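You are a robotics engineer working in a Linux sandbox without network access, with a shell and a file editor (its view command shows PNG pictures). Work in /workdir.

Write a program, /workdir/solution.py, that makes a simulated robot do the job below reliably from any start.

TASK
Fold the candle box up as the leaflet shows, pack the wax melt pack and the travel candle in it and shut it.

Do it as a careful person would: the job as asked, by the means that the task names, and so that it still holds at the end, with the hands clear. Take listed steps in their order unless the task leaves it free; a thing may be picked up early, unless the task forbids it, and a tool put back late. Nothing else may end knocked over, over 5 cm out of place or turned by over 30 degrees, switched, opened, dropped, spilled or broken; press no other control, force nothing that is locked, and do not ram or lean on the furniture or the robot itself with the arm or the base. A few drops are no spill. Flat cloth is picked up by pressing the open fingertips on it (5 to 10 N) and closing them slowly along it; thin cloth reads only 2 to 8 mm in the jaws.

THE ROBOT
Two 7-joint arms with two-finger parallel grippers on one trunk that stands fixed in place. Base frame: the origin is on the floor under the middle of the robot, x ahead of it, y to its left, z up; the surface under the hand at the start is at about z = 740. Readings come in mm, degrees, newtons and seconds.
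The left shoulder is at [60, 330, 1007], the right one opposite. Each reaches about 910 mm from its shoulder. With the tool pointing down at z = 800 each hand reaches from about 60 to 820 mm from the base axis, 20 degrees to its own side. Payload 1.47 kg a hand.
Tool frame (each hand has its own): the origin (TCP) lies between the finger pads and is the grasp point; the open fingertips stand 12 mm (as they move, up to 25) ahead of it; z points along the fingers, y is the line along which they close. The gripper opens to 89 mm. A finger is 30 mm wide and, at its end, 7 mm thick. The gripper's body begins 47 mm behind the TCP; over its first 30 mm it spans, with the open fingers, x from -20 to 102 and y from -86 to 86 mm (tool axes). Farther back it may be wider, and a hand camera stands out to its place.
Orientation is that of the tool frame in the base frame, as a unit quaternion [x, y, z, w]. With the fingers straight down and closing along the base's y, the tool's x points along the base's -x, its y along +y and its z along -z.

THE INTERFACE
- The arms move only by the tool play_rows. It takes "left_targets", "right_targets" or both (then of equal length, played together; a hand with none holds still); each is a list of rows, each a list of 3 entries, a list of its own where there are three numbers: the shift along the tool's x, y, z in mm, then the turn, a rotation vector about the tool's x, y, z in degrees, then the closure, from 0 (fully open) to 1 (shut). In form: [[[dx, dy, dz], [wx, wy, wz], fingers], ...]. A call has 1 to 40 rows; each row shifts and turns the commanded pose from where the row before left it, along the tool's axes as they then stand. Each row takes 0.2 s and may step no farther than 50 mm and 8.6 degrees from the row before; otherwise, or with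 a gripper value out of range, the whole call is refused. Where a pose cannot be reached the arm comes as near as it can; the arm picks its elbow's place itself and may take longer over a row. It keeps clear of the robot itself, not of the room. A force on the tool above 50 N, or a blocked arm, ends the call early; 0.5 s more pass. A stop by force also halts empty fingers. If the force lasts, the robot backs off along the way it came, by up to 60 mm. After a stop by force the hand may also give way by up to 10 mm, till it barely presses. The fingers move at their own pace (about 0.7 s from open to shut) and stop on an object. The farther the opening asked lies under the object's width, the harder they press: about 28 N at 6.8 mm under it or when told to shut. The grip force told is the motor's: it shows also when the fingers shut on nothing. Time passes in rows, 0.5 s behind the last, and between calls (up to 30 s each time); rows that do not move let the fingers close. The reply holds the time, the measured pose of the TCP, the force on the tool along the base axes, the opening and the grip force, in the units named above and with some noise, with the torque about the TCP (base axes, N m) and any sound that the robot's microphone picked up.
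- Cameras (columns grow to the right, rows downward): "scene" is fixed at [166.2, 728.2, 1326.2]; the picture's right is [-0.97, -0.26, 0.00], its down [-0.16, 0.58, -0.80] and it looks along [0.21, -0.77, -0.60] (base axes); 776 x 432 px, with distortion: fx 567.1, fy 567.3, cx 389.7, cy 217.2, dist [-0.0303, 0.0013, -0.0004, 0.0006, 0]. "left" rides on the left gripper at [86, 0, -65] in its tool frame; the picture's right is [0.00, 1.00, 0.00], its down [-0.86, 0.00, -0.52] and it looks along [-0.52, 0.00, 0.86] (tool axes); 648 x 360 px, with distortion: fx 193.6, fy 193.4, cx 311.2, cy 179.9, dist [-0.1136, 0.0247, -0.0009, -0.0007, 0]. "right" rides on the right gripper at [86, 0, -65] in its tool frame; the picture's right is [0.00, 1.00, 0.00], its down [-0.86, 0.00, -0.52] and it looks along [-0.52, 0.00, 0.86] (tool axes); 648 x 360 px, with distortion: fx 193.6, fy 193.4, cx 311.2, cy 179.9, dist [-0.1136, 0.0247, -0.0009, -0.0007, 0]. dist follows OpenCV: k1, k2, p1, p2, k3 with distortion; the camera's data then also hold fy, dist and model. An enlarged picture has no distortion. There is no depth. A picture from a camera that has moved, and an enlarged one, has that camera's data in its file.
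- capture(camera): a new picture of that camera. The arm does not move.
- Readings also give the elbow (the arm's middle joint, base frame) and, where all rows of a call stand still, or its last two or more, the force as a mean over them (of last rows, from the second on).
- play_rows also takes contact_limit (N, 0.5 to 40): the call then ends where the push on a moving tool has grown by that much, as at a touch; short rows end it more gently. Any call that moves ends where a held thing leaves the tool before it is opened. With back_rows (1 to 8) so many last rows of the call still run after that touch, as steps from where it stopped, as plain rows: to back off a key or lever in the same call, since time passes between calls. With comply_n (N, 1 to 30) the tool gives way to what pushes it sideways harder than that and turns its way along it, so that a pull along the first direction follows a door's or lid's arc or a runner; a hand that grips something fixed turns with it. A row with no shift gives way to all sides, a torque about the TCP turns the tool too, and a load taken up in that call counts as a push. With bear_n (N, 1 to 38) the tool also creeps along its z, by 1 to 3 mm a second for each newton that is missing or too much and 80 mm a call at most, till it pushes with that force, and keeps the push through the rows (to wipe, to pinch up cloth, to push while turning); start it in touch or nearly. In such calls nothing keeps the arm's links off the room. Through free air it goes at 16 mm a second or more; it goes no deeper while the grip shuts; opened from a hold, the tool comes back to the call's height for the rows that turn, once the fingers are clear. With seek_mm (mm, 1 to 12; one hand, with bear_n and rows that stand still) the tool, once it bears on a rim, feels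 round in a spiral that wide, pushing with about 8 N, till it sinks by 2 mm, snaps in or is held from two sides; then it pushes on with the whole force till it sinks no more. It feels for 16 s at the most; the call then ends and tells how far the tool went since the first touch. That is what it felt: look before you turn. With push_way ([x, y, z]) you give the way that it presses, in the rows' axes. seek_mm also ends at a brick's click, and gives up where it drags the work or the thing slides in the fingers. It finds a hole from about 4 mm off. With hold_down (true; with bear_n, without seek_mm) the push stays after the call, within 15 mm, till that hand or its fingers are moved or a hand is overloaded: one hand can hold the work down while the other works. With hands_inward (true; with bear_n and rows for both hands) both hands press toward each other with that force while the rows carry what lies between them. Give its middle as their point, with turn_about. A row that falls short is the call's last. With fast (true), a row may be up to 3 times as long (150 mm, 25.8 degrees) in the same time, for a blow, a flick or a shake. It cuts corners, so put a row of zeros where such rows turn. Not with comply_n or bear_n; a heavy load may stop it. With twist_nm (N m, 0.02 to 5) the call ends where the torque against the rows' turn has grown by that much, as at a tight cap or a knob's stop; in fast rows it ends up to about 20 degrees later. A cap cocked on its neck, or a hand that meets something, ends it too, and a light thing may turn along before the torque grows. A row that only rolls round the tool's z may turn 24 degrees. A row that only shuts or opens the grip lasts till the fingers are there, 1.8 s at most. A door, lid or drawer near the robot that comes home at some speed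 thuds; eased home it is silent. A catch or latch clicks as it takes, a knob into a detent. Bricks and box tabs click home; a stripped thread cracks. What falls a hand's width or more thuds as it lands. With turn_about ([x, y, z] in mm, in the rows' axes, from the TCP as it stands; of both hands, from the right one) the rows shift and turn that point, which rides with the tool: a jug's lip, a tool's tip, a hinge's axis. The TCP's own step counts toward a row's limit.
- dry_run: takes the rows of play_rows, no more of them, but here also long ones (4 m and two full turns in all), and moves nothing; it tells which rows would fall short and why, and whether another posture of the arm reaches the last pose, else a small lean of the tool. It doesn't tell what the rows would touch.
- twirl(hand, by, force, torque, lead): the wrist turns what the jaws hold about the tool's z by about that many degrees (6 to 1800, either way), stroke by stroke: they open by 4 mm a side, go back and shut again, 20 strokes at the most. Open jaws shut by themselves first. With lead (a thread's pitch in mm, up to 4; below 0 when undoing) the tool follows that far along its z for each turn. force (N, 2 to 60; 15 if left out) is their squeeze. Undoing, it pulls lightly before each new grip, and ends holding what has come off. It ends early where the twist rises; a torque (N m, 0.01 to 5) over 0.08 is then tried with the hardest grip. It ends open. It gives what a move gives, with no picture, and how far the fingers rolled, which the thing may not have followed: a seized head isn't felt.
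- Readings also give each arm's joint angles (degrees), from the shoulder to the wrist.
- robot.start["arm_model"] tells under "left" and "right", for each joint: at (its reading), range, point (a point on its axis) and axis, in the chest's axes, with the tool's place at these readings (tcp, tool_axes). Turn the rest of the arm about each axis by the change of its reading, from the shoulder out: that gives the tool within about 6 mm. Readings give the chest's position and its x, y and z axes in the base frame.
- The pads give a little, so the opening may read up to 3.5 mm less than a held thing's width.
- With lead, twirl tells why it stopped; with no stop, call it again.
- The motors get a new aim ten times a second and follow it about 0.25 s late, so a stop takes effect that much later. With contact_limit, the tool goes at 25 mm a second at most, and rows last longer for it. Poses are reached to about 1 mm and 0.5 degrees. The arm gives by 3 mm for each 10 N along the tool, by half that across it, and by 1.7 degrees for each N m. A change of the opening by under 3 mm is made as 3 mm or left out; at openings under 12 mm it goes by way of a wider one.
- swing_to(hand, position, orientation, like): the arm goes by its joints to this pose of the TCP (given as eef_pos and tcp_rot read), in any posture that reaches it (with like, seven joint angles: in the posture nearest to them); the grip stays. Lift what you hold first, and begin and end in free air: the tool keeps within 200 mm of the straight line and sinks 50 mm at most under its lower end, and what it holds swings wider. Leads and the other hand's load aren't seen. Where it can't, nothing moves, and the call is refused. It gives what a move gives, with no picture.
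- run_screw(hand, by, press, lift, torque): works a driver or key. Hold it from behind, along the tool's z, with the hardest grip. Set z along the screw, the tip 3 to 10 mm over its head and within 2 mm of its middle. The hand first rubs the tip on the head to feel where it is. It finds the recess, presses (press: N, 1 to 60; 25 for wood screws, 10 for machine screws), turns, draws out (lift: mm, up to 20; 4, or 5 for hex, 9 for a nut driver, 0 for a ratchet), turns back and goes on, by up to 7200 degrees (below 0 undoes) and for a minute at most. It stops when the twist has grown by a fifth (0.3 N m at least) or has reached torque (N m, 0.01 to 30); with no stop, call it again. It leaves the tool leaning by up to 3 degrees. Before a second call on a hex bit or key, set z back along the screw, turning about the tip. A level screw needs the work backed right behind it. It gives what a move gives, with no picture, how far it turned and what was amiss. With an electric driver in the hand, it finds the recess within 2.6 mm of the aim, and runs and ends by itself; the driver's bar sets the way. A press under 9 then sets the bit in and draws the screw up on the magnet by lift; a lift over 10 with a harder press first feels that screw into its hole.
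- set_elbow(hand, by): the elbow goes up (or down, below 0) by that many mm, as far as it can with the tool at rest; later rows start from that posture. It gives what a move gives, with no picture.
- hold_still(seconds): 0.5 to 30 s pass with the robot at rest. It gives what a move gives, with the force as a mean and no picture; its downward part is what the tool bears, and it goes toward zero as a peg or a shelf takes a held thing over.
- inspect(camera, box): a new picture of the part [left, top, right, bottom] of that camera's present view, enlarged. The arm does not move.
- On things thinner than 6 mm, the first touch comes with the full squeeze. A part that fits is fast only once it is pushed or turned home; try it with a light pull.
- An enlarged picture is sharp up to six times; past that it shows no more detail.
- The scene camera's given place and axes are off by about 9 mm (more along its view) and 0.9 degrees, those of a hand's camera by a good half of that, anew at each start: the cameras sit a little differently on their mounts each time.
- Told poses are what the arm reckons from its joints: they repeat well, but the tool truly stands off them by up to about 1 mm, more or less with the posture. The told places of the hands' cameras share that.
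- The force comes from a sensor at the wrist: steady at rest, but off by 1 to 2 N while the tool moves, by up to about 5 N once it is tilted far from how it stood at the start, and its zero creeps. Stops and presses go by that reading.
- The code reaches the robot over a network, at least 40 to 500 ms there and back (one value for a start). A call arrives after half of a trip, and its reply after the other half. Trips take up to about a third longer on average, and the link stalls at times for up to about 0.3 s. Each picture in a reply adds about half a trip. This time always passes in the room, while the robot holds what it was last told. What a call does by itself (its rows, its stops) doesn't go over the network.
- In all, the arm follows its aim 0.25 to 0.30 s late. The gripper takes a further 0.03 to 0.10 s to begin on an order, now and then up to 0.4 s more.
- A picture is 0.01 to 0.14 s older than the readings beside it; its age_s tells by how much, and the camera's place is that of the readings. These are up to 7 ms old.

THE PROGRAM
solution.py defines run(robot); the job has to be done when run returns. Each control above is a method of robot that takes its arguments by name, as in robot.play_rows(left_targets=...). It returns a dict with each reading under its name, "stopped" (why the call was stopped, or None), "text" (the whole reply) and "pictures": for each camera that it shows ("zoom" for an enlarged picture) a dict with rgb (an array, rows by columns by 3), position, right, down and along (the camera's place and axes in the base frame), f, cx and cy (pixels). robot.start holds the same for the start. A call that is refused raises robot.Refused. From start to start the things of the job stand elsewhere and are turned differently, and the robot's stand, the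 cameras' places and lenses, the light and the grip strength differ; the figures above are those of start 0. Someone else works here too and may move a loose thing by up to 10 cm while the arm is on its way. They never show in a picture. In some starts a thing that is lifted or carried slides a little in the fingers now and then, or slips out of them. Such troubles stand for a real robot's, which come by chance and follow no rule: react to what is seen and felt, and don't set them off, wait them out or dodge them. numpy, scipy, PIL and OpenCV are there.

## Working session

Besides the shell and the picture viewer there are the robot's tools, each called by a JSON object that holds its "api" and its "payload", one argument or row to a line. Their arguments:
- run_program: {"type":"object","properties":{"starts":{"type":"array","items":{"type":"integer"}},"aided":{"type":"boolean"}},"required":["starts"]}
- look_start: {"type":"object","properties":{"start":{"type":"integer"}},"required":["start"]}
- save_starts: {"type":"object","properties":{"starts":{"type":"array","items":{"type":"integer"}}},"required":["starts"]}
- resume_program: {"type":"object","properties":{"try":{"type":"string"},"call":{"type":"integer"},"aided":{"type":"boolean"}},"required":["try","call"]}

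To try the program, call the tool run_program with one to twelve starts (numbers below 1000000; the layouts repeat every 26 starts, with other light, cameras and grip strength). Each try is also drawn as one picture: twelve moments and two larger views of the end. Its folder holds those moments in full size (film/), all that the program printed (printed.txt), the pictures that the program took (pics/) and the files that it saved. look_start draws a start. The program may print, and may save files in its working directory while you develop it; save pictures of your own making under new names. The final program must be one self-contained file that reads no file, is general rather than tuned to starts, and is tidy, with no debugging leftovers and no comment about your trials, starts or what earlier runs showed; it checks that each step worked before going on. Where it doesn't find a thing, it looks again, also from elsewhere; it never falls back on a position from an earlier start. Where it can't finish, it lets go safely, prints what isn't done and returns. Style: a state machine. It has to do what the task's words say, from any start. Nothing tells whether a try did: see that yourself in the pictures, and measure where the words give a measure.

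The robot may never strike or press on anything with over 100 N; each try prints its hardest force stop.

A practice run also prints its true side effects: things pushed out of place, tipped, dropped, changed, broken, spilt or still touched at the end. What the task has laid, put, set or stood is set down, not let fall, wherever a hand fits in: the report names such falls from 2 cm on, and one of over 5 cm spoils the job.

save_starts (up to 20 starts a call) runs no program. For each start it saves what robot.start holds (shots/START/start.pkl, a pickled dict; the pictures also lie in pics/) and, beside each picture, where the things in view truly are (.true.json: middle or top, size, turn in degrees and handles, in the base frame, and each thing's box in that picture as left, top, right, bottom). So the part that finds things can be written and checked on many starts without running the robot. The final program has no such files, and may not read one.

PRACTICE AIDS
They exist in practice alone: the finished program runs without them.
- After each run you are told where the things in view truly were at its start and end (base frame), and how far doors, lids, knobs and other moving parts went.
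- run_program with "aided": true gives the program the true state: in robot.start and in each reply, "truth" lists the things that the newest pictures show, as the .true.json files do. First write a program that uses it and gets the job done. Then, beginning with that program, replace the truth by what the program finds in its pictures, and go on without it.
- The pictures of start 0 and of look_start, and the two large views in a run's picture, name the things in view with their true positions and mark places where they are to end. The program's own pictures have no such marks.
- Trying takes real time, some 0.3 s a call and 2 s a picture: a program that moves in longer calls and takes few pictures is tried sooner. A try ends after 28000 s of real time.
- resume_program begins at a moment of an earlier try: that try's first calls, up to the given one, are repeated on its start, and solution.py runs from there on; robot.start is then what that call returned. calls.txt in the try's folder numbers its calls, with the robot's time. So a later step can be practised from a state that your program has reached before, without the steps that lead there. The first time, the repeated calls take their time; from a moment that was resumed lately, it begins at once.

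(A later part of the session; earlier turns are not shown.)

{"api": "run_program", "payload": {
  "starts": [54,56,77,80,82,103,78,86],
  "aided": true
}}

```text
start 54: the program ran to its end; ended at 163 s after 78 calls; force stops 0; side effects: class tee was pushed out of place; picture: runs/071_start54/film.png
truly, at the start (base frame, mm): candle box middle [404.0, 38.0, 742.0], turned 15.0 degrees; wax melt pack middle [552.0, -231.0, 752.0], turned 91.0 degrees; candle box inside top [404.0, 40.0, 743.0], turned 15.0 degrees; travel candle middle [553.0, 74.0, 754.0], turned -53.0 degrees; candle box right lid wing middle [437.0, 218.0, 743.0], turned to -0.0 degrees (shut 90.0, open 0.0); candle box right back ear middle [468.0, 141.0, 742.0], turned to -0.0 degrees (shut 90.0, open 0.0); candle box lid middle [362.0, 195.0, 743.0], turned to 0.2 degrees (shut 90.0, open 0.0); yellow t-shirt middle [390.0, 336.0, 768.0], its own corners (two of the hem, then the upper outer ends) [[327.0, 354.0, 742.0], [356.0, 267.0, 741.0], [386.0, 240.0, 741.0], [346.0, 418.0, 741.0]], the middle of its top edge [490.0, 315.0, 742.0], 21% lying open; candle box back wall middle [382.0, 119.0, 742.0], turned to 0.4 degrees (shut 90.0, open 0.0); candle box lid flap middle [343.0, 266.0, 744.0], turned to -0.0 degrees (shut 90.0, open 0.0); candle box right side middle [490.0, 61.0, 742.0], turned to -0.0 degrees (shut 90.0, open 0.0); candle box left lid wing middle [285.0, 177.0, 743.0], turned to -0.0 degrees (shut 90.0, open 0.0); candle box left back ear middle [297.0, 96.0, 742.0], turned to -0.0 degrees (shut 90.0, open 0.0); candle box inner wall middle [438.0, -87.0, 742.0], turned to 0.0 degrees (shut 90.0, open 0.0); towel middle [419.0, -361.0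, 759.0], its own corners [[326.0, -364.0, 741.0], [409.0, -405.0, 741.0], [543.0, -382.0, 741.0], [490.0, -356.0, 772.0]], 20% lying open; candle box wall top middle [432.0, -65.0, 742.0], turned to 0.0 degrees (shut 90.0, open 0.0)
truly, at the end (base frame, mm): candle box middle [367.0, -133.0, 743.0], turned 15.0 degrees; wax melt pack middle [552.0, -231.0, 752.0], turned 91.0 degrees; candle box inside top [367.0, -132.0, 745.0], turned 15.0 degrees; travel candle middle [553.0, 74.0, 754.0], turned -53.0 degrees; candle box left side middle [296.0, -154.0, 762.0], turned to 74.5 degrees (shut 90.0, open 0.0); yellow t-shirt middle [388.0, 279.0, 758.0], its own corners (two of the hem, then the upper outer ends) [[311.0, 331.0, 742.0], [328.0, 243.0, 745.0], [364.0, 92.0, 741.0], [385.0, 405.0, 741.0]], the middle of its top edge [499.0, 225.0, 749.0], 28% lying open; candle box left front ear middle [318.0, -235.0, 760.0], turned to -0.1 degrees (shut 90.0, open 0.0); candle box left back ear middle [274.0, -74.0, 764.0], turned to -1.4 degrees (shut 90.0, open 0.0); candle box front wall middle [390.0, -214.0, 741.0], turned to 1.5 degrees (shut 90.0, open 0.0); candle box wall top middle [396.0, -236.0, 742.0], turned to 1.3 degrees (shut 90.0, open 0.0); candle box back wall middle [345.0, -53.0, 745.0], turned to -0.2 degrees (shut 90.0, open 0.0); candle box inner wall middle [402.0, -258.0, 742.0], turned to 1.0 degrees (shut 90.0, open 0.0); candle box right side middle [453.0, -110.0, 744.0], turned to 1.2 degrees (shut 90.0, open 0.0); candle box left lid wing middle [248.0, 5.0, 747.0], turned to 1.3 degrees (shut 90.0, open 0.0); candle box lid flap middle [305.0, 94.0, 748.0], turned to -1.0 degrees (shut 90.0, open 0.0); candle box right front ear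 middle [475.0, -192.0, 742.0], turned to 1.4 degrees (shut 90.0, open 0.0)
truly, parts that move: candle box right lid wing turns from 90 (shut) to 0 (open) degrees: -0 at the start, -0.3 to -0 on the way, -0.3 at the end; candle box right back ear turns from 90 (shut) to 0 (open) degrees: -0 at the start, -0 to -0 on the way, -0 at the end; candle box lid turns from 90 (shut) to 0 (open) degrees: 0.2 at the start, -0.7 to 5.2 on the way, -0.3 at the end; candle box back wall turns from 90 (shut) to 0 (open) degrees: 0.4 at the start, -2.6 to 9.5 on the way, -0.2 at the end; candle box lid flap turns from 90 (shut) to 0 (open) degrees: -0 at the start, -1 to 1.7 on the way, -1 at the end; candle box right side turns from 90 (shut) to 0 (open) degrees: -0 at the start, -0 to 7.2 on the way, 1.2 at the end; candle box left lid wing turns from 90 (shut) to 0 (open) degrees: -0 at the start, -0 to 5.6 on the way, 1.3 at the end; candle box left back ear turns from 90 (shut) to 0 (open) degrees: -0 at the start, -4.9 to 0.8 on the way, -1.4 at the end
The box is folded, packed and shut.

start 56: the program ran to its end; ended at 156 s after 77 calls; force stops 0; side effects: none; picture: runs/071_start56/film.png
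truly, at the start (base frame, mm): candle box middle [486.0, 121.0, 742.0], turned -2.0 degrees; wax melt pack middle [605.0, -100.0, 752.0], turned 5.0 degrees; candle box inside top [486.0, 123.0, 743.0], turned -2.0 degrees; travel candle middle [623.0, 175.0, 754.0], turned -58.0 degrees; towel middle [469.0, -261.0, 759.0], its own corners [[375.0, -264.0, 741.0], [459.0, -305.0, 741.0], [593.0, -282.0, 741.0], [540.0, -256.0, 772.0]], 20% lying open; candle box inner wall middle [481.0, -8.0, 742.0], turned to 0.0 degrees (shut 90.0, open 0.0); candle box wall top middle [482.0, 14.0, 742.0], turned to 0.0 degrees (shut 90.0, open 0.0); candle box front wall middle [483.0, 37.0, 742.0], turned to 0.1 degrees (shut 90.0, open 0.0); candle box left front ear middle [394.0, 39.0, 742.0], turned to 0.0 degrees (shut 90.0, open 0.0); candle box right front ear middle [571.0, 33.0, 742.0], turned to 0.0 degrees (shut 90.0, open 0.0); candle box left back ear middle [400.0, 207.0, 742.0], turned to -0.0 degrees (shut 90.0, open 0.0); candle box left lid wing middle [412.0, 288.0, 743.0], turned to 0.0 degrees (shut 90.0, open 0.0); candle box back wall middle [488.0, 205.0, 742.0], turned to 0.4 degrees (shut 90.0, open 0.0); candle box left side middle [397.0, 124.0, 742.0], turned to -0.0 degrees (shut 90.0, open 0.0); candle box lid middle [491.0, 283.0, 743.0], turned to 0.2 degrees (shut 90.0, open 0.0); candle box lid flap middle [493.0, 357.0, 744.0], turned to -0.0 degrees (shut 90.0, open 0.0)
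truly, at the end (base frame, mm): candle box middle [474.0, 57.0, 742.0], turned -7.0 degrees; wax melt pack middle [605.0, -100.0, 752.0], turned 5.0 degrees; candle box inside top [474.0, 59.0, 744.0], turned -7.0 degrees; travel candle middle [627.0, 176.0, 754.0], turned -56.0 degrees; candle box left front ear middle [390.0, -18.0, 760.0], turned to 0.6 degrees (shut 90.0, open 0.0); yellow t-shirt middle [442.0, 417.0, 764.0], its own corners (two of the hem, then the upper outer ends) [[377.0, 450.0, 742.0], [424.0, 324.0, 742.0], [435.0, 283.0, 741.0], [397.0, 518.0, 741.0]], the middle of its top edge [544.0, 412.0, 742.0], 23% lying open; candle box inner wall middle [459.0, -71.0, 743.0], turned to 1.3 degrees (shut 90.0, open 0.0); candle box lid flap middle [502.0, 292.0, 749.0], turned to -0.1 degrees (shut 90.0, open 0.0); candle box wall top middle [462.0, -48.0, 742.0], turned to 0.7 degrees (shut 90.0, open 0.0); candle box front wall middle [464.0, -26.0, 742.0], turned to 1.1 degrees (shut 90.0, open 0.0); candle box left side middle [400.0, 66.0, 761.0], turned to 73.4 degrees (shut 90.0, open 0.0); candle box left lid wing middle [416.0, 230.0, 747.0], turned to 1.4 degrees (shut 90.0, open 0.0); candle box lid middle [494.0, 218.0, 746.0], turned to 0.5 degrees (shut 90.0, open 0.0); candle box right front ear middle [552.0, -37.0, 742.0], turned to 1.3 degrees (shut 90.0, open 0.0); candle box right lid wing middle [572.0, 212.0, 746.0], turned to -0.0 degrees (shut 90.0, open 0.0); towel middle [469.0, -261.0, 759.0], its own corners [[375.0, -264.0, 741.0], [459.0, -305.0, 741.0], [593.0, -282.0, 741.0], [540.0, -256.0, 772.0]], 20% lying open
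truly, parts that move: candle box inner wall turns from 90 (shut) to 0 (open) degrees: 0 at the start, 0 to 1.3 on the way, 1.3 at the end; candle box wall top turns from 90 (shut) to 0 (open) degrees: 0 at the start, 0 to 1.6 on the way, 0.7 at the end; candle box front wall turns from 90 (shut) to 0 (open) degrees: 0.1 at the start, 0.1 to 3.8 on the way, 1.1 at the end; candle box left front ear turns from 90 (shut) to 0 (open) degrees: 0 at the start, 0 to 6.4 on the way, 0.6 at the end; candle box right front ear turns from 90 (shut) to 0 (open) degrees: 0 at the start, 0 to 3.2 on the way, 1.3 at the end; candle box left back ear turns from 90 (shut) to 0 (open) degrees: -0 at the start, -0.2 to 0.1 on the way, -0.2 at the end; candle box left lid wing turns from 90 (shut) to 0 (open) degrees: 0 at the start, 0 to 4 on the way, 1.4 at the end; candle box back wall turns from 90 (shut) to 0 (open) degrees: 0.4 at the start, -4.8 to 9.3 on the way, -4.8 at the end
The box is folded, packed and shut.

start 77: the program ran to its end; ended at 146 s after 77 calls; force stops 0; side effects: class tee was pushed out of place; picture: runs/071_start77/film.png
truly, at the start (base frame, mm): candle box middle [381.0, 40.0, 742.0], turned 19.0 degrees; wax melt pack middle [552.0, -136.0, 752.0], turned -45.0 degrees; candle box inside top [381.0, 42.0, 743.0], turned 19.0 degrees; travel candle middle [567.0, 142.0, 754.0], turned -103.0 degrees; yellow t-shirt middle [390.0, 336.0, 768.0], its own corners (two of the hem, then the upper outer ends) [[327.0, 354.0, 742.0], [356.0, 266.0, 742.0], [385.0, 240.0, 741.0], [346.0, 418.0, 741.0]], the middle of its top edge [490.0, 315.0, 742.0], 20% lying open; candle box right lid wing middle [401.0, 222.0, 743.0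], turned to 0.0 degrees (shut 90.0, open 0.0); candle box right back ear middle [437.0, 148.0, 742.0], turned to -0.0 degrees (shut 90.0, open 0.0); candle box inner wall middle [424.0, -82.0, 742.0], turned to 0.0 degrees (shut 90.0, open 0.0); candle box wall top middle [416.0, -61.0, 742.0], turned to 0.0 degrees (shut 90.0, open 0.0); candle box lid middle [328.0, 193.0, 743.0], turned to 0.2 degrees (shut 90.0, open 0.0); candle box lid flap middle [303.0, 263.0, 744.0], turned to -0.0 degrees (shut 90.0, open 0.0); candle box front wall middle [409.0, -39.0, 742.0], turned to 0.0 degrees (shut 90.0, open 0.0); candle box right front ear middle [493.0, -11.0, 742.0], turned to -0.0 degrees (shut 90.0, open 0.0); folded yellow t-shirt middle [670.0, 327.0, 771.0], turned -89.0 degrees; candle box left front ear middle [326.0, -69.0, 742.0], turned to 0.1 degrees (shut 90.0, open 0.0); candle box back wall middle [354.0, 119.0, 742.0], turned to 0.4 degrees (shut 90.0, open 0.0)
truly, at the end (base frame, mm): candle box middle [331.0, -144.0, 742.0], turned 21.0 degrees; wax melt pack middle [552.0, -136.0, 752.0], turned -45.0 degrees; candle box inside top [331.0, -142.0, 744.0], turned 21.0 degrees; travel candle middle [567.0, 142.0, 754.0], turned -103.0 degrees; candle box left side middle [262.0, -170.0, 761.0], turned to 75.2 degrees (shut 90.0, open 0.0); yellow t-shirt middle [366.0, 249.0, 756.0], its own corners (two of the hem, then the upper outer ends) [[242.0, 284.0, 749.0], [344.0, 184.0, 764.0], [328.0, 53.0, 741.0], [398.0, 397.0, 741.0]], the middle of its top edge [464.0, 181.0, 743.0], 33% lying open; candle box left front ear middle [292.0, -250.0, 760.0], turned to 0.1 degrees (shut 90.0, open 0.0); candle box left back ear middle [233.0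, -93.0, 761.0], turned to -0.5 degrees (shut 90.0, open 0.0); candle box front wall middle [361.0, -222.0, 742.0], turned to 1.0 degrees (shut 90.0, open 0.0); candle box back wall middle [302.0, -66.0, 743.0], turned to 1.0 degrees (shut 90.0, open 0.0); candle box wall top middle [369.0, -244.0, 742.0], turned to 0.3 degrees (shut 90.0, open 0.0); candle box inner wall middle [377.0, -265.0, 742.0], turned to 0.2 degrees (shut 90.0, open 0.0); candle box right side middle [414.0, -113.0, 742.0], turned to 1.2 degrees (shut 90.0, open 0.0); candle box left lid wing middle [199.0, -18.0, 746.0], turned to 1.4 degrees (shut 90.0, open 0.0); candle box right front ear middle [444.0, -192.0, 742.0], turned to 1.3 degrees (shut 90.0, open 0.0); candle box lid middle [274.0, 8.0, 746.0], turned to 0.5 degrees (shut 90.0, open 0.0)
truly, parts that move: candle box right lid wing turns from 90 (shut) to 0 (open) degrees: 0 at the start, 0 to 2.9 on the way, 0.1 at the end; candle box right back ear turns from 90 (shut) to 0 (open) degrees: -0 at the start, -0 to -0 on the way, -0 at the end; candle box inner wall turns from 90 (shut) to 0 (open) degrees: 0 at the start, 0 to 0.2 on the way, 0.2 at the end; candle box wall top turns from 90 (shut) to 0 (open) degrees: 0 at the start, 0 to 0.4 on the way, 0.3 at the end; candle box lid turns from 90 (shut) to 0 (open) degrees: 0.2 at the start, 0.1 to 4.8 on the way, 0.5 at the end; candle box lid flap turns from 90 (shut) to 0 (open) degrees: -0 at the start, -0 to 3.6 on the way, 1.4 at the end; candle box front wall turns from 90 (shut) to 0 (open) degrees: 0 at the start, 0 to 3.4 on the way, 1 at the end; candle box right front ear turns from 90 (shut) to 0 (open) degrees: -0 at the start, -0 to 1.3 on the way, 1.3 at the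 end
The box is folded, packed and shut.

start 80: the program ran to its end; ended at 159 s after 81 calls; force stops 0; side effects: none; picture: runs/071_start80/film.png
truly, at the start (base frame, mm): candle box middle [404.0, 38.0, 742.0], turned 15.0 degrees; wax melt pack middle [552.0, -231.0, 752.0], turned 91.0 degrees; candle box inside top [404.0, 40.0, 743.0], turned 15.0 degrees; travel candle middle [553.0, 74.0, 754.0], turned -53.0 degrees; candle box back wall middle [382.0, 119.0, 742.0], turned to 0.4 degrees (shut 90.0, open 0.0); candle box lid middle [362.0, 195.0, 743.0], turned to 0.2 degrees (shut 90.0, open 0.0); towel middle [419.0, -361.0, 759.0], its own corners [[326.0, -364.0, 741.0], [409.0, -405.0, 741.0], [543.0, -382.0, 741.0], [490.0, -356.0, 772.0]], 20% lying open; candle box left back ear middle [297.0, 96.0, 742.0], turned to -0.0 degrees (shut 90.0, open 0.0); candle box left lid wing middle [285.0, 177.0, 743.0], turned to -0.0 degrees (shut 90.0, open 0.0); candle box inner wall middle [438.0, -87.0, 742.0], turned to 0.0 degrees (shut 90.0, open 0.0); candle box right back ear middle [468.0, 141.0, 742.0], turned to -0.0 degrees (shut 90.0, open 0.0); candle box right lid wing middle [437.0, 218.0, 743.0], turned to -0.0 degrees (shut 90.0, open 0.0); candle box wall top middle [432.0, -65.0, 742.0], turned to 0.0 degrees (shut 90.0, open 0.0); candle box lid flap middle [343.0, 266.0, 744.0], turned to -0.0 degrees (shut 90.0, open 0.0); candle box left side middle [319.0, 15.0, 742.0], turned to -0.0 degrees (shut 90.0, open 0.0); candle box left front ear middle [341.0, -67.0, 742.0], turned to 0.1 degrees (shut 90.0, open 0.0)
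truly, at the end (base frame, mm): candle box middle [377.0, -16.0, 743.0], turned 17.0 degrees; wax melt pack middle [552.0, -231.0, 752.0], turned 91.0 degrees; candle box inside top [377.0, -15.0, 745.0], turned 17.0 degrees; travel candle middle [553.0, 74.0, 754.0], turned -53.0 degrees; yellow t-shirt middle [379.0, 321.0, 761.0], its own corners (two of the hem, then the upper outer ends) [[306.0, 327.0, 742.0], [334.0, 244.0, 744.0], [351.0, 207.0, 741.0], [348.0, 418.0, 741.0]], the middle of its top edge [480.0, 280.0, 743.0], 23% lying open; candle box left front ear middle [324.0, -121.0, 757.0], turned to -0.1 degrees (shut 90.0, open 0.0); candle box lid flap middle [310.0, 210.0, 750.0], turned to -1.3 degrees (shut 90.0, open 0.0); candle box right lid wing middle [406.0, 164.0, 748.0], turned to -0.8 degrees (shut 90.0, open 0.0); candle box left side middle [300.0, -40.0, 759.0], turned to 53.5 degrees (shut 90.0, open 0.0); candle box lid middle [331.0, 139.0, 748.0], turned to 0.3 degrees (shut 90.0, open 0.0); candle box inner wall middle [414.0, -140.0, 742.0], turned to 1.1 degrees (shut 90.0, open 0.0); candle box wall top middle [408.0, -118.0, 742.0], turned to 1.1 degrees (shut 90.0, open 0.0); candle box front wall middle [401.0, -97.0, 742.0], turned to 1.3 degrees (shut 90.0, open 0.0); candle box right back ear middle [438.0, 88.0, 746.0], turned to -0.0 degrees (shut 90.0, open 0.0); candle box left lid wing middle [255.0, 119.0, 748.0], turned to 1.2 degrees (shut 90.0, open 0.0); candle box back wall middle [353.0, 64.0, 745.0], turned to 0.3 degrees (shut 90.0, open 0.0)
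truly, parts that move: candle box back wall turns from 90 (shut) to 0 (open) degrees: 0.4 at the start, -6.5 to 9.4 on the way, 0.3 at the end; candle box lid turns from 90 (shut) to 0 (open) degrees: 0.2 at the start, -2.3 to 4.5 on the way, 0.3 at the end; candle box left back ear turns from 90 (shut) to 0 (open) degrees: -0 at the start, -4.4 to 0.8 on the way, -0.5 at the end; candle box left lid wing turns from 90 (shut) to 0 (open) degrees: -0 at the start, -0 to 5.4 on the way, 1.2 at the end; candle box inner wall turns from 90 (shut) to 0 (open) degrees: 0 at the start, 0 to 1.3 on the way, 1.1 at the end; candle box right back ear turns from 90 (shut) to 0 (open) degrees: -0 at the start, -0 to -0 on the way, -0 at the end; candle box right lid wing turns from 90 (shut) to 0 (open) degrees: -0 at the start, -0.8 to -0 on the way, -0.8 at the end; candle box wall top turns from 90 (shut) to 0 (open) degrees: 0 at the start, 0 to 2 on the way, 1.1 at the end
The box is folded, packed and shut.

start 82: the program ran to its end; ended at 150 s after 81 calls; force stops 0; side effects: none; picture: runs/071_start82/film.png
truly, at the start (base frame, mm): candle box middle [486.0, 121.0, 742.0], turned -2.0 degrees; wax melt pack middle [605.0, -100.0, 752.0], turned 5.0 degrees; candle box inside top [486.0, 123.0, 743.0], turned -2.0 degrees; travel candle middle [623.0, 175.0, 754.0], turned -58.0 degrees; candle box left lid wing middle [412.0, 288.0, 743.0], turned to 0.0 degrees (shut 90.0, open 0.0); candle box left back ear middle [400.0, 207.0, 742.0], turned to -0.0 degrees (shut 90.0, open 0.0); candle box left front ear middle [394.0, 39.0, 742.0], turned to 0.0 degrees (shut 90.0, open 0.0); candle box inner wall middle [481.0, -8.0, 742.0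], turned to 0.0 degrees (shut 90.0, open 0.0); candle box wall top middle [482.0, 14.0, 742.0], turned to 0.0 degrees (shut 90.0, open 0.0); candle box lid middle [491.0, 283.0, 743.0], turned to 0.2 degrees (shut 90.0, open 0.0); yellow t-shirt middle [440.0, 436.0, 768.0], its own corners (two of the hem, then the upper outer ends) [[377.0, 454.0, 742.0], [406.0, 367.0, 742.0], [435.0, 340.0, 741.0], [396.0, 518.0, 741.0]], the middle of its top edge [540.0, 415.0, 742.0], 20% lying open; candle box front wall middle [483.0, 37.0, 742.0], turned to 0.1 degrees (shut 90.0, open 0.0); candle box back wall middle [488.0, 205.0, 742.0], turned to 0.4 degrees (shut 90.0, open 0.0); candle box lid flap middle [493.0, 357.0, 744.0], turned to -0.0 degrees (shut 90.0, open 0.0); towel middle [469.0, -261.0, 759.0], its own corners [[375.0, -264.0, 741.0], [459.0, -305.0, 741.0], [593.0, -282.0, 741.0], [540.0, -256.0, 772.0]], 20% lying open; candle box left side middle [397.0, 124.0, 742.0], turned to -0.0 degrees (shut 90.0, open 0.0)
truly, at the end (base frame, mm): candle box middle [482.0, 87.0, 743.0], turned -10.0 degrees; wax melt pack middle [605.0, -100.0, 752.0], turned 5.0 degrees; candle box inside top [483.0, 89.0, 744.0], turned -10.0 degrees; travel candle middle [626.0, 175.0, 754.0], turned -57.0 degrees; yellow t-shirt middle [443.0, 432.0, 763.0], its own corners (two of the hem, then the upper outer ends) [[375.0, 458.0, 742.0], [424.0, 351.0, 742.0], [455.0, 314.0, 743.0], [396.0, 520.0, 741.0]], the middle of its top edge [546.0, 416.0, 742.0], 22% lying open; candle box left front ear middle [394.0, 16.0, 760.0], turned to -0.2 degrees (shut 90.0, open 0.0); candle box lid flap middle [523.0, 320.0, 748.0], turned to -0.2 degrees (shut 90.0, open 0.0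); candle box inner wall middle [460.0, -40.0, 742.0], turned to 1.2 degrees (shut 90.0, open 0.0); candle box left lid wing middle [433.0, 263.0, 747.0], turned to 1.4 degrees (shut 90.0, open 0.0); candle box wall top middle [464.0, -18.0, 741.0], turned to 0.1 degrees (shut 90.0, open 0.0); candle box front wall middle [468.0, 5.0, 742.0], turned to 1.1 degrees (shut 90.0, open 0.0); candle box lid middle [510.0, 247.0, 746.0], turned to -0.1 degrees (shut 90.0, open 0.0); candle box left side middle [408.0, 100.0, 762.0], turned to 71.5 degrees (shut 90.0, open 0.0); candle box left back ear middle [422.0, 182.0, 763.0], turned to -0.1 degrees (shut 90.0, open 0.0); candle box right front ear middle [555.0, -12.0, 742.0], turned to 1.3 degrees (shut 90.0, open 0.0); candle box right lid wing middle [588.0, 236.0, 746.0], turned to 0.0 degrees (shut 90.0, open 0.0)
truly, parts that move: candle box left lid wing turns from 90 (shut) to 0 (open) degrees: 0 at the start, 0 to 4.2 on the way, 1.4 at the end; candle box left back ear turns from 90 (shut) to 0 (open) degrees: -0 at the start, -0.1 to 0.1 on the way, -0.1 at the end; candle box left front ear turns from 90 (shut) to 0 (open) degrees: 0 at the start, -0.2 to 6.4 on the way, -0.2 at the end; candle box inner wall turns from 90 (shut) to 0 (open) degrees: 0 at the start, 0 to 1.2 on the way, 1.2 at the end; candle box wall top turns from 90 (shut) to 0 (open) degrees: 0 at the start, 0 to 1.2 on the way, 0.1 at the end; candle box lid turns from 90 (shut) to 0 (open) degrees: 0.2 at the start, -2.1 to 1.7 on the way, -0.1 at the end; candle box front wall turns from 90 (shut) to 0 (open) degrees: 0.1 at the start, 0.1 to 3.7 on the way, 1.1 at the end; candle box back wall turns from 90 (shut) to 0 (open) degrees: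 0.4 at the start, -4.6 to 9.5 on the way, -4.5 at the end
The box is folded, packed and shut.

start 103: the program ran to its end; ended at 279 s after 141 calls; force stops 0; side effects: class tee was pushed out of place; pressed on wallx- with the arm or base; picture: runs/071_start103/film.png
truly, at the start (base frame, mm): candle box middle [381.0, 40.0, 742.0], turned 19.0 degrees; wax melt pack middle [552.0, -136.0, 752.0], turned -45.0 degrees; candle box inside top [381.0, 42.0, 743.0], turned 19.0 degrees; travel candle middle [567.0, 142.0, 754.0], turned -103.0 degrees; candle box inner wall middle [424.0, -82.0, 742.0], turned to 0.0 degrees (shut 90.0, open 0.0); candle box wall top middle [416.0, -60.0, 742.0], turned to 0.0 degrees (shut 90.0, open 0.0); candle box front wall middle [409.0, -39.0, 742.0], turned to 0.0 degrees (shut 90.0, open 0.0); candle box right front ear middle [493.0, -11.0, 742.0], turned to -0.0 degrees (shut 90.0, open 0.0); towel middle [419.0, -361.0, 759.0], its own corners [[326.0, -364.0, 741.0], [409.0, -405.0, 741.0], [543.0, -382.0, 741.0], [490.0, -356.0, 772.0]], 20% lying open; candle box left front ear middle [326.0, -69.0, 742.0], turned to 0.1 degrees (shut 90.0, open 0.0); yellow t-shirt middle [390.0, 336.0, 768.0], its own corners (two of the hem, then the upper outer ends) [[327.0, 354.0, 742.0], [356.0, 266.0, 742.0], [385.0, 240.0, 741.0], [346.0, 418.0, 741.0]], the middle of its top edge [490.0, 315.0, 742.0], 20% lying open; box leaflet middle [739.0, -49.0, 873.0], turned -86.0 degrees; candle box right lid wing middle [401.0, 222.0, 743.0], turned to 0.0 degrees (shut 90.0, open 0.0); candle box lid middle [328.0, 193.0, 743.0], turned to 0.2 degrees (shut 90.0, open 0.0); candle box right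 back ear middle [437.0, 148.0, 742.0], turned to -0.0 degrees (shut 90.0, open 0.0); candle box right side middle [465.0, 69.0, 742.0], turned to -0.0 degrees (shut 90.0, open 0.0)
truly, at the end (base frame, mm): candle box middle [343.0, -168.0, 743.0], turned 21.0 degrees; wax melt pack middle [552.0, -136.0, 752.0], turned -45.0 degrees; candle box inside top [342.0, -166.0, 745.0], turned 21.0 degrees; travel candle middle [567.0, 142.0, 754.0], turned -103.0 degrees; candle box left front ear middle [305.0, -274.0, 760.0], turned to 0.1 degrees (shut 90.0, open 0.0); candle box left side middle [274.0, -195.0, 762.0], turned to 74.2 degrees (shut 90.0, open 0.0); candle box front wall middle [373.0, -246.0, 742.0], turned to 1.3 degrees (shut 90.0, open 0.0); candle box wall top middle [382.0, -267.0, 742.0], turned to 0.7 degrees (shut 90.0, open 0.0); candle box inner wall middle [390.0, -288.0, 742.0], turned to 0.5 degrees (shut 90.0, open 0.0); towel middle [419.0, -361.0, 759.0], its own corners [[326.0, -364.0, 741.0], [409.0, -405.0, 741.0], [543.0, -382.0, 741.0], [490.0, -356.0, 772.0]], 20% lying open; candle box right front ear middle [456.0, -214.0, 742.0], turned to 1.4 degrees (shut 90.0, open 0.0); candle box left back ear middle [243.0, -118.0, 764.0], turned to -0.3 degrees (shut 90.0, open 0.0); candle box right side middle [425.0, -135.0, 743.0], turned to 1.0 degrees (shut 90.0, open 0.0); candle box back wall middle [312.0, -90.0, 745.0], turned to -0.0 degrees (shut 90.0, open 0.0); candle box right lid wing middle [356.0, 15.0, 746.0], turned to -1.0 degrees (shut 90.0, open 0.0); candle box lid flap middle [257.0, 52.0, 748.0], turned to -0.1 degrees (shut 90.0, open 0.0)
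truly, parts that move: candle box inner wall turns from 90 (shut) to 0 (open) degrees: 0 at the start, 0 to 0.5 on the way, 0.5 at the end; candle box wall top turns from 90 (shut) to 0 (open) degrees: 0 at the start, 0 to 0.7 on the way, 0.7 at the end; candle box front wall turns from 90 (shut) to 0 (open) degrees: 0 at the start, 0 to 3.8 on the way, 1.3 at the end; candle box right front ear turns from 90 (shut) to 0 (open) degrees: -0 at the start, -0 to 1.4 on the way, 1.4 at the end; candle box left front ear turns from 90 (shut) to 0 (open) degrees: 0.1 at the start, 0.1 to 0.7 on the way, 0.1 at the end; candle box right lid wing turns from 90 (shut) to 0 (open) degrees: 0 at the start, -3 to 1.7 on the way, -1 at the end; candle box lid turns from 90 (shut) to 0 (open) degrees: 0.2 at the start, -2.3 to 4.5 on the way, -0.3 at the end; candle box right back ear turns from 90 (shut) to 0 (open) degrees: -0 at the start, -0 to -0 on the way, -0 at the end
free_blank: stopped in row 3 (right hand): the arm was blocked (forearm on something outside); the commanded pose is now the measured one.
The right hand could not draw back fully: stopped in row 3 (right hand): the arm was blocked (forearm on something outside); the commanded pose is now the measured one.
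free_blank: stopped in row 2 (right hand): the arm was blocked (forearm on something outside); the commanded pose is now the measured one.
The right hand could not draw back fully: stopped in row 1 (right hand): the arm was blocked (forearm on something outside); the commanded pose is now the measured one.
check_snag: stopped in row 2 (right hand): the arm was blocked (forearm on something outside); the commanded pose is now the measured one.
The right hand could not draw back fully: stopped in row 1 (right hand): the arm was blocked (forearm on something outside); the commanded pose is now the measured one.
check_snag: stopped in row 2 (right hand): the arm was blocked (forearm on something outside); the commanded pose is now the measured one.
The right hand could not draw back fully: stopped in row 2 (right hand): the arm was blocked (forearm on something outside); the commanded pose is now the measured one.
check_snag: stopped in row 2 (right hand): the arm was blocked (forearm on something outside); the commanded pose is now the measured one.
The right hand could not draw back fully: stopped in row 3 (right hand): the arm was blocked (forearm on something outside); the commanded pose is now the measured one.
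check_snag: stopped in row 3 (right hand): the arm was blocked (forearm on something outside); the commanded pose is now the measured one.
The right hand could not draw back fully: stopped in row 3 (right hand): the arm was blocked (forearm on something outside); the commanded pose is now the measured one.
check_snag: stopped in row 4 (right hand): the arm was blocked (forearm on something outside); the commanded pose is now the measured one.
The right hand could not draw back fully: stopped in row 3 (right hand): the arm was blocked (forearm on something outside); the commanded pose is now the measured one.
Not done: check snag and the steps after it.

start 78: the program ran to its end; ended at 653 s after 343 calls; force stops 0; side effects: none; picture: runs/071_start78/film.png
truly, at the start (base frame, mm): candle box middle [325.0, 135.0, 741.0], turned -172.0 degrees; wax melt pack middle [508.0, -74.0, 752.0], turned -130.0 degrees; candle box inside top [325.0, 134.0, 743.0], turned -172.0 degrees; travel candle middle [535.0, 172.0, 754.0], turned -81.0 degrees; folded yellow t-shirt middle [620.0, 428.0, 771.0], turned -89.0 degrees; folded yellow t-shirt middle [630.0, 432.0, 750.0], turned -91.0 degrees; candle box left lid wing middle [426.0, -17.0, 741.0], turned to 0.0 degrees (shut 90.0, open 0.0); candle box lid flap middle [358.0, -99.0, 741.0], turned to 0.0 degrees (shut 90.0, open 0.0); candle box lid middle [347.0, -25.0, 741.0], turned to -0.0 degrees (shut 90.0, open 0.0); candle box left back ear middle [424.0, 65.0, 741.0], turned to 0.0 degrees (shut 90.0, open 0.0); yellow t-shirt middle [340.0, 436.0, 768.0], its own corners (two of the hem, then the upper outer ends) [[277.0, 454.0, 742.0], [306.0, 367.0, 742.0], [336.0, 340.0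, 741.0], [296.0, 518.0, 741.0]], the middle of its top edge [440.0, 415.0, 742.0], 20% lying open; candle box back wall middle [337.0, 52.0, 741.0], turned to -0.0 degrees (shut 90.0, open 0.0); box leaflet middle [688.0, 72.0, 873.0], turned -91.0 degrees; candle box left front ear middle [401.0, 232.0, 741.0], turned to -0.0 degrees (shut 90.0, open 0.0); candle box right lid wing middle [270.0, -39.0, 741.0], turned to 0.0 degrees (shut 90.0, open 0.0); candle box left side middle [413.0, 148.0, 741.0], turned to -0.0 degrees (shut 90.0, open 0.0)
truly, at the end (base frame, mm): candle box middle [452.0, 88.0, 741.0], turned -179.0 degrees; candle box lid flap middle [451.0, 140.0, 786.0], turned to 89.8 degrees (shut 90.0, open 0.0); candle box wall top middle [450.0, 149.0, 781.0], turned to 86.8 degrees (shut 90.0, open 0.0); candle box front wall middle [450.0, 153.0, 761.0], turned to 89.2 degrees (shut 90.0, open 0.0); candle box inner wall middle [450.0, 146.0, 762.0], turned to 92.1 degrees (shut 90.0, open 0.0); candle box lid middle [452.0, 80.0, 791.0], turned to 84.4 degrees (shut 90.0, open 0.0); candle box right lid wing middle [386.0, 83.0, 777.0], turned to 86.5 degrees (shut 90.0, open 0.0); candle box right side middle [382.0, 87.0, 761.0], turned to 88.9 degrees (shut 90.0, open 0.0); candle box left lid wing middle [517.0, 86.0, 777.0], turned to 86.5 degrees (shut 90.0, open 0.0); candle box left back ear middle [500.0, 28.0, 761.0], turned to 89.1 degrees (shut 90.0, open 0.0); candle box left side middle [521.0, 90.0, 761.0], turned to 88.9 degrees (shut 90.0, open 0.0); candle box back wall middle [453.0, 23.0, 761.0], turned to 85.6 degrees (shut 90.0, open 0.0); box leaflet middle [688.0, 72.0, 873.0], turned -91.0 degrees; yellow t-shirt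 middle [340.0, 436.0, 768.0], its own corners (two of the hem, then the upper outer ends) [[277.0, 454.0, 742.0], [306.0, 367.0, 742.0], [336.0, 340.0, 741.0], [296.0, 518.0, 741.0]], the middle of its top edge [440.0, 415.0, 742.0], 20% lying open; folded yellow t-shirt middle [620.0, 428.0, 771.0], turned -89.0 degrees; towel middle [369.0, -261.0, 759.0], its own corners [[276.0, -264.0, 741.0], [359.0, -305.0, 741.0], [493.0, -282.0, 741.0], [440.0, -256.0, 772.0]], 20% lying open
truly, parts that move: candle box left lid wing turns from 90 (shut) to 0 (open) degrees: 0 at the start, -0.7 to 96.1 on the way, 86.5 at the end; candle box lid flap turns from 90 (shut) to 0 (open) degrees: 0 at the start, -0.1 to 111.1 on the way, 89.8 at the end; candle box lid turns from 90 (shut) to 0 (open) degrees: -0 at the start, -1.5 to 84.9 on the way, 84.4 at the end; candle box left back ear turns from 90 (shut) to 0 (open) degrees: 0 at the start, 0 to 141.4 on the way, 89.1 at the end; candle box back wall turns from 90 (shut) to 0 (open) degrees: -0 at the start, -0.9 to 90.7 on the way, 85.6 at the end; candle box left front ear turns from 90 (shut) to 0 (open) degrees: -0 at the start, -0.2 to 142 on the way, 89.5 at the end; candle box right lid wing turns from 90 (shut) to 0 (open) degrees: 0 at the start, 0 to 99.8 on the way, 86.5 at the end; candle box left side turns from 90 (shut) to 0 (open) degrees: -0 at the start, -0 to 129.5 on the way, 88.9 at the end
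The box is folded, packed and shut.

start 86: the program ran to its end; ended at 770 s after 346 calls; force stops 0; side effects: none; picture: runs/071_start86/film.png
truly, at the start (base frame, mm): candle box middle [436.0, -4.0, 741.0], turned 170.0 degrees; wax melt pack middle [610.0, -216.0, 752.0], turned 137.0 degrees; candle box inside top [436.0, -6.0, 743.0], turned 170.0 degrees; travel candle middle [617.0, 73.0, 754.0], turned -82.0 degrees; candle box inner wall middle [459.0, 123.0, 741.0], turned to 0.0 degrees (shut 90.0, open 0.0); candle box wall top middle [455.0, 101.0, 741.0], turned to 0.0 degrees (shut 90.0, open 0.0); candle box front wall middle [451.0, 78.0, 741.0], turned to -0.0 degrees (shut 90.0, open 0.0); candle box right front ear middle [364.0, 95.0, 741.0], turned to -0.0 degrees (shut 90.0, open 0.0); yellow t-shirt middle [440.0, 286.0, 768.0], its own corners (two of the hem, then the upper outer ends) [[377.0, 304.0, 742.0], [406.0, 217.0, 742.0], [436.0, 190.0, 741.0], [396.0, 368.0, 741.0]], the middle of its top edge [540.0, 265.0, 742.0], 20% lying open; candle box left front ear middle [538.0, 63.0, 741.0], turned to -0.0 degrees (shut 90.0, open 0.0); candle box lid flap middle [393.0, -237.0, 741.0], turned to 0.0 degrees (shut 90.0, open 0.0); candle box right side middle [349.0, 12.0, 741.0], turned to 0.0 degrees (shut 90.0, open 0.0); candle box lid middle [407.0, -164.0, 741.0], turned to -0.0 degrees (shut 90.0, open 0.0); candle box left side middle [523.0, -20.0, 741.0], turned to -0.0 degrees (shut 90.0, open 0.0); candle box left lid wing middle [484.0, -181.0, 741.0], turned to 0.0 degrees (shut 90.0, open 0.0); candle box right lid wing middle [329.0, -152.0, 741.0], turned to 0.0 degrees (shut 90.0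, open 0.0)
truly, at the end (base frame, mm): candle box middle [441.0, -89.0, 741.0], turned -179.0 degrees; candle box lid flap middle [440.0, -37.0, 787.0], turned to 90.1 degrees (shut 90.0, open 0.0); candle box wall top middle [440.0, -28.0, 781.0], turned to 87.5 degrees (shut 90.0, open 0.0); candle box lid middle [441.0, -98.0, 791.0], turned to 83.7 degrees (shut 90.0, open 0.0); candle box right lid wing middle [376.0, -94.0, 778.0], turned to 86.6 degrees (shut 90.0, open 0.0); candle box inner wall middle [440.0, -32.0, 762.0], turned to 91.5 degrees (shut 90.0, open 0.0); candle box front wall middle [440.0, -25.0, 761.0], turned to 89.2 degrees (shut 90.0, open 0.0); candle box right side middle [372.0, -91.0, 761.0], turned to 88.9 degrees (shut 90.0, open 0.0); candle box left lid wing middle [506.0, -92.0, 778.0], turned to 86.5 degrees (shut 90.0, open 0.0); candle box left side middle [510.0, -88.0, 761.0], turned to 88.9 degrees (shut 90.0, open 0.0); candle box back wall middle [442.0, -155.0, 761.0], turned to 85.7 degrees (shut 90.0, open 0.0); candle box left back ear middle [489.0, -149.0, 761.0], turned to 89.1 degrees (shut 90.0, open 0.0); towel middle [469.0, -411.0, 759.0], its own corners [[376.0, -414.0, 741.0], [459.0, -455.0, 741.0], [593.0, -432.0, 741.0], [540.0, -406.0, 772.0]], 20% lying open; box leaflet middle [777.0, -98.0, 873.0], turned -88.0 degrees; yellow t-shirt middle [440.0, 286.0, 768.0], its own corners (two of the hem, then the upper outer ends) [[377.0, 304.0, 742.0], [406.0, 217.0, 742.0], [436.0, 190.0, 741.0], [396.0, 368.0, 741.0]], the middle of its top edge [540.0, 265.0, 742.0], 20% lying open; pink tray middle [730.0, -473.0, 754.0], turned -90.0 degrees
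truly, parts that move: candle box inner wall turns from 90 (shut) to 0 (open) degrees: 0 at the start, 0 to 121.9 on the way, 91.5 at the end; candle box wall top turns from 90 (shut) to 0 (open) degrees: 0 at the start, -0.1 to 89 on the way, 87.5 at the end; candle box front wall turns from 90 (shut) to 0 (open) degrees: -0 at the start, -0.4 to 91.6 on the way, 89.2 at the end; candle box right front ear turns from 90 (shut) to 0 (open) degrees: -0 at the start, -0 to 142.9 on the way, 89.5 at the end; candle box left front ear turns from 90 (shut) to 0 (open) degrees: -0 at the start, -0.3 to 141.3 on the way, 89.5 at the end; candle box lid flap turns from 90 (shut) to 0 (open) degrees: 0 at the start, -0.2 to 108.8 on the way, 90.1 at the end; candle box right side turns from 90 (shut) to 0 (open) degrees: 0 at the start, 0 to 121.5 on the way, 88.9 at the end; candle box lid turns from 90 (shut) to 0 (open) degrees: -0 at the start, -1.3 to 84.7 on the way, 83.7 at the end
Not done: press lid and the steps after it.
```

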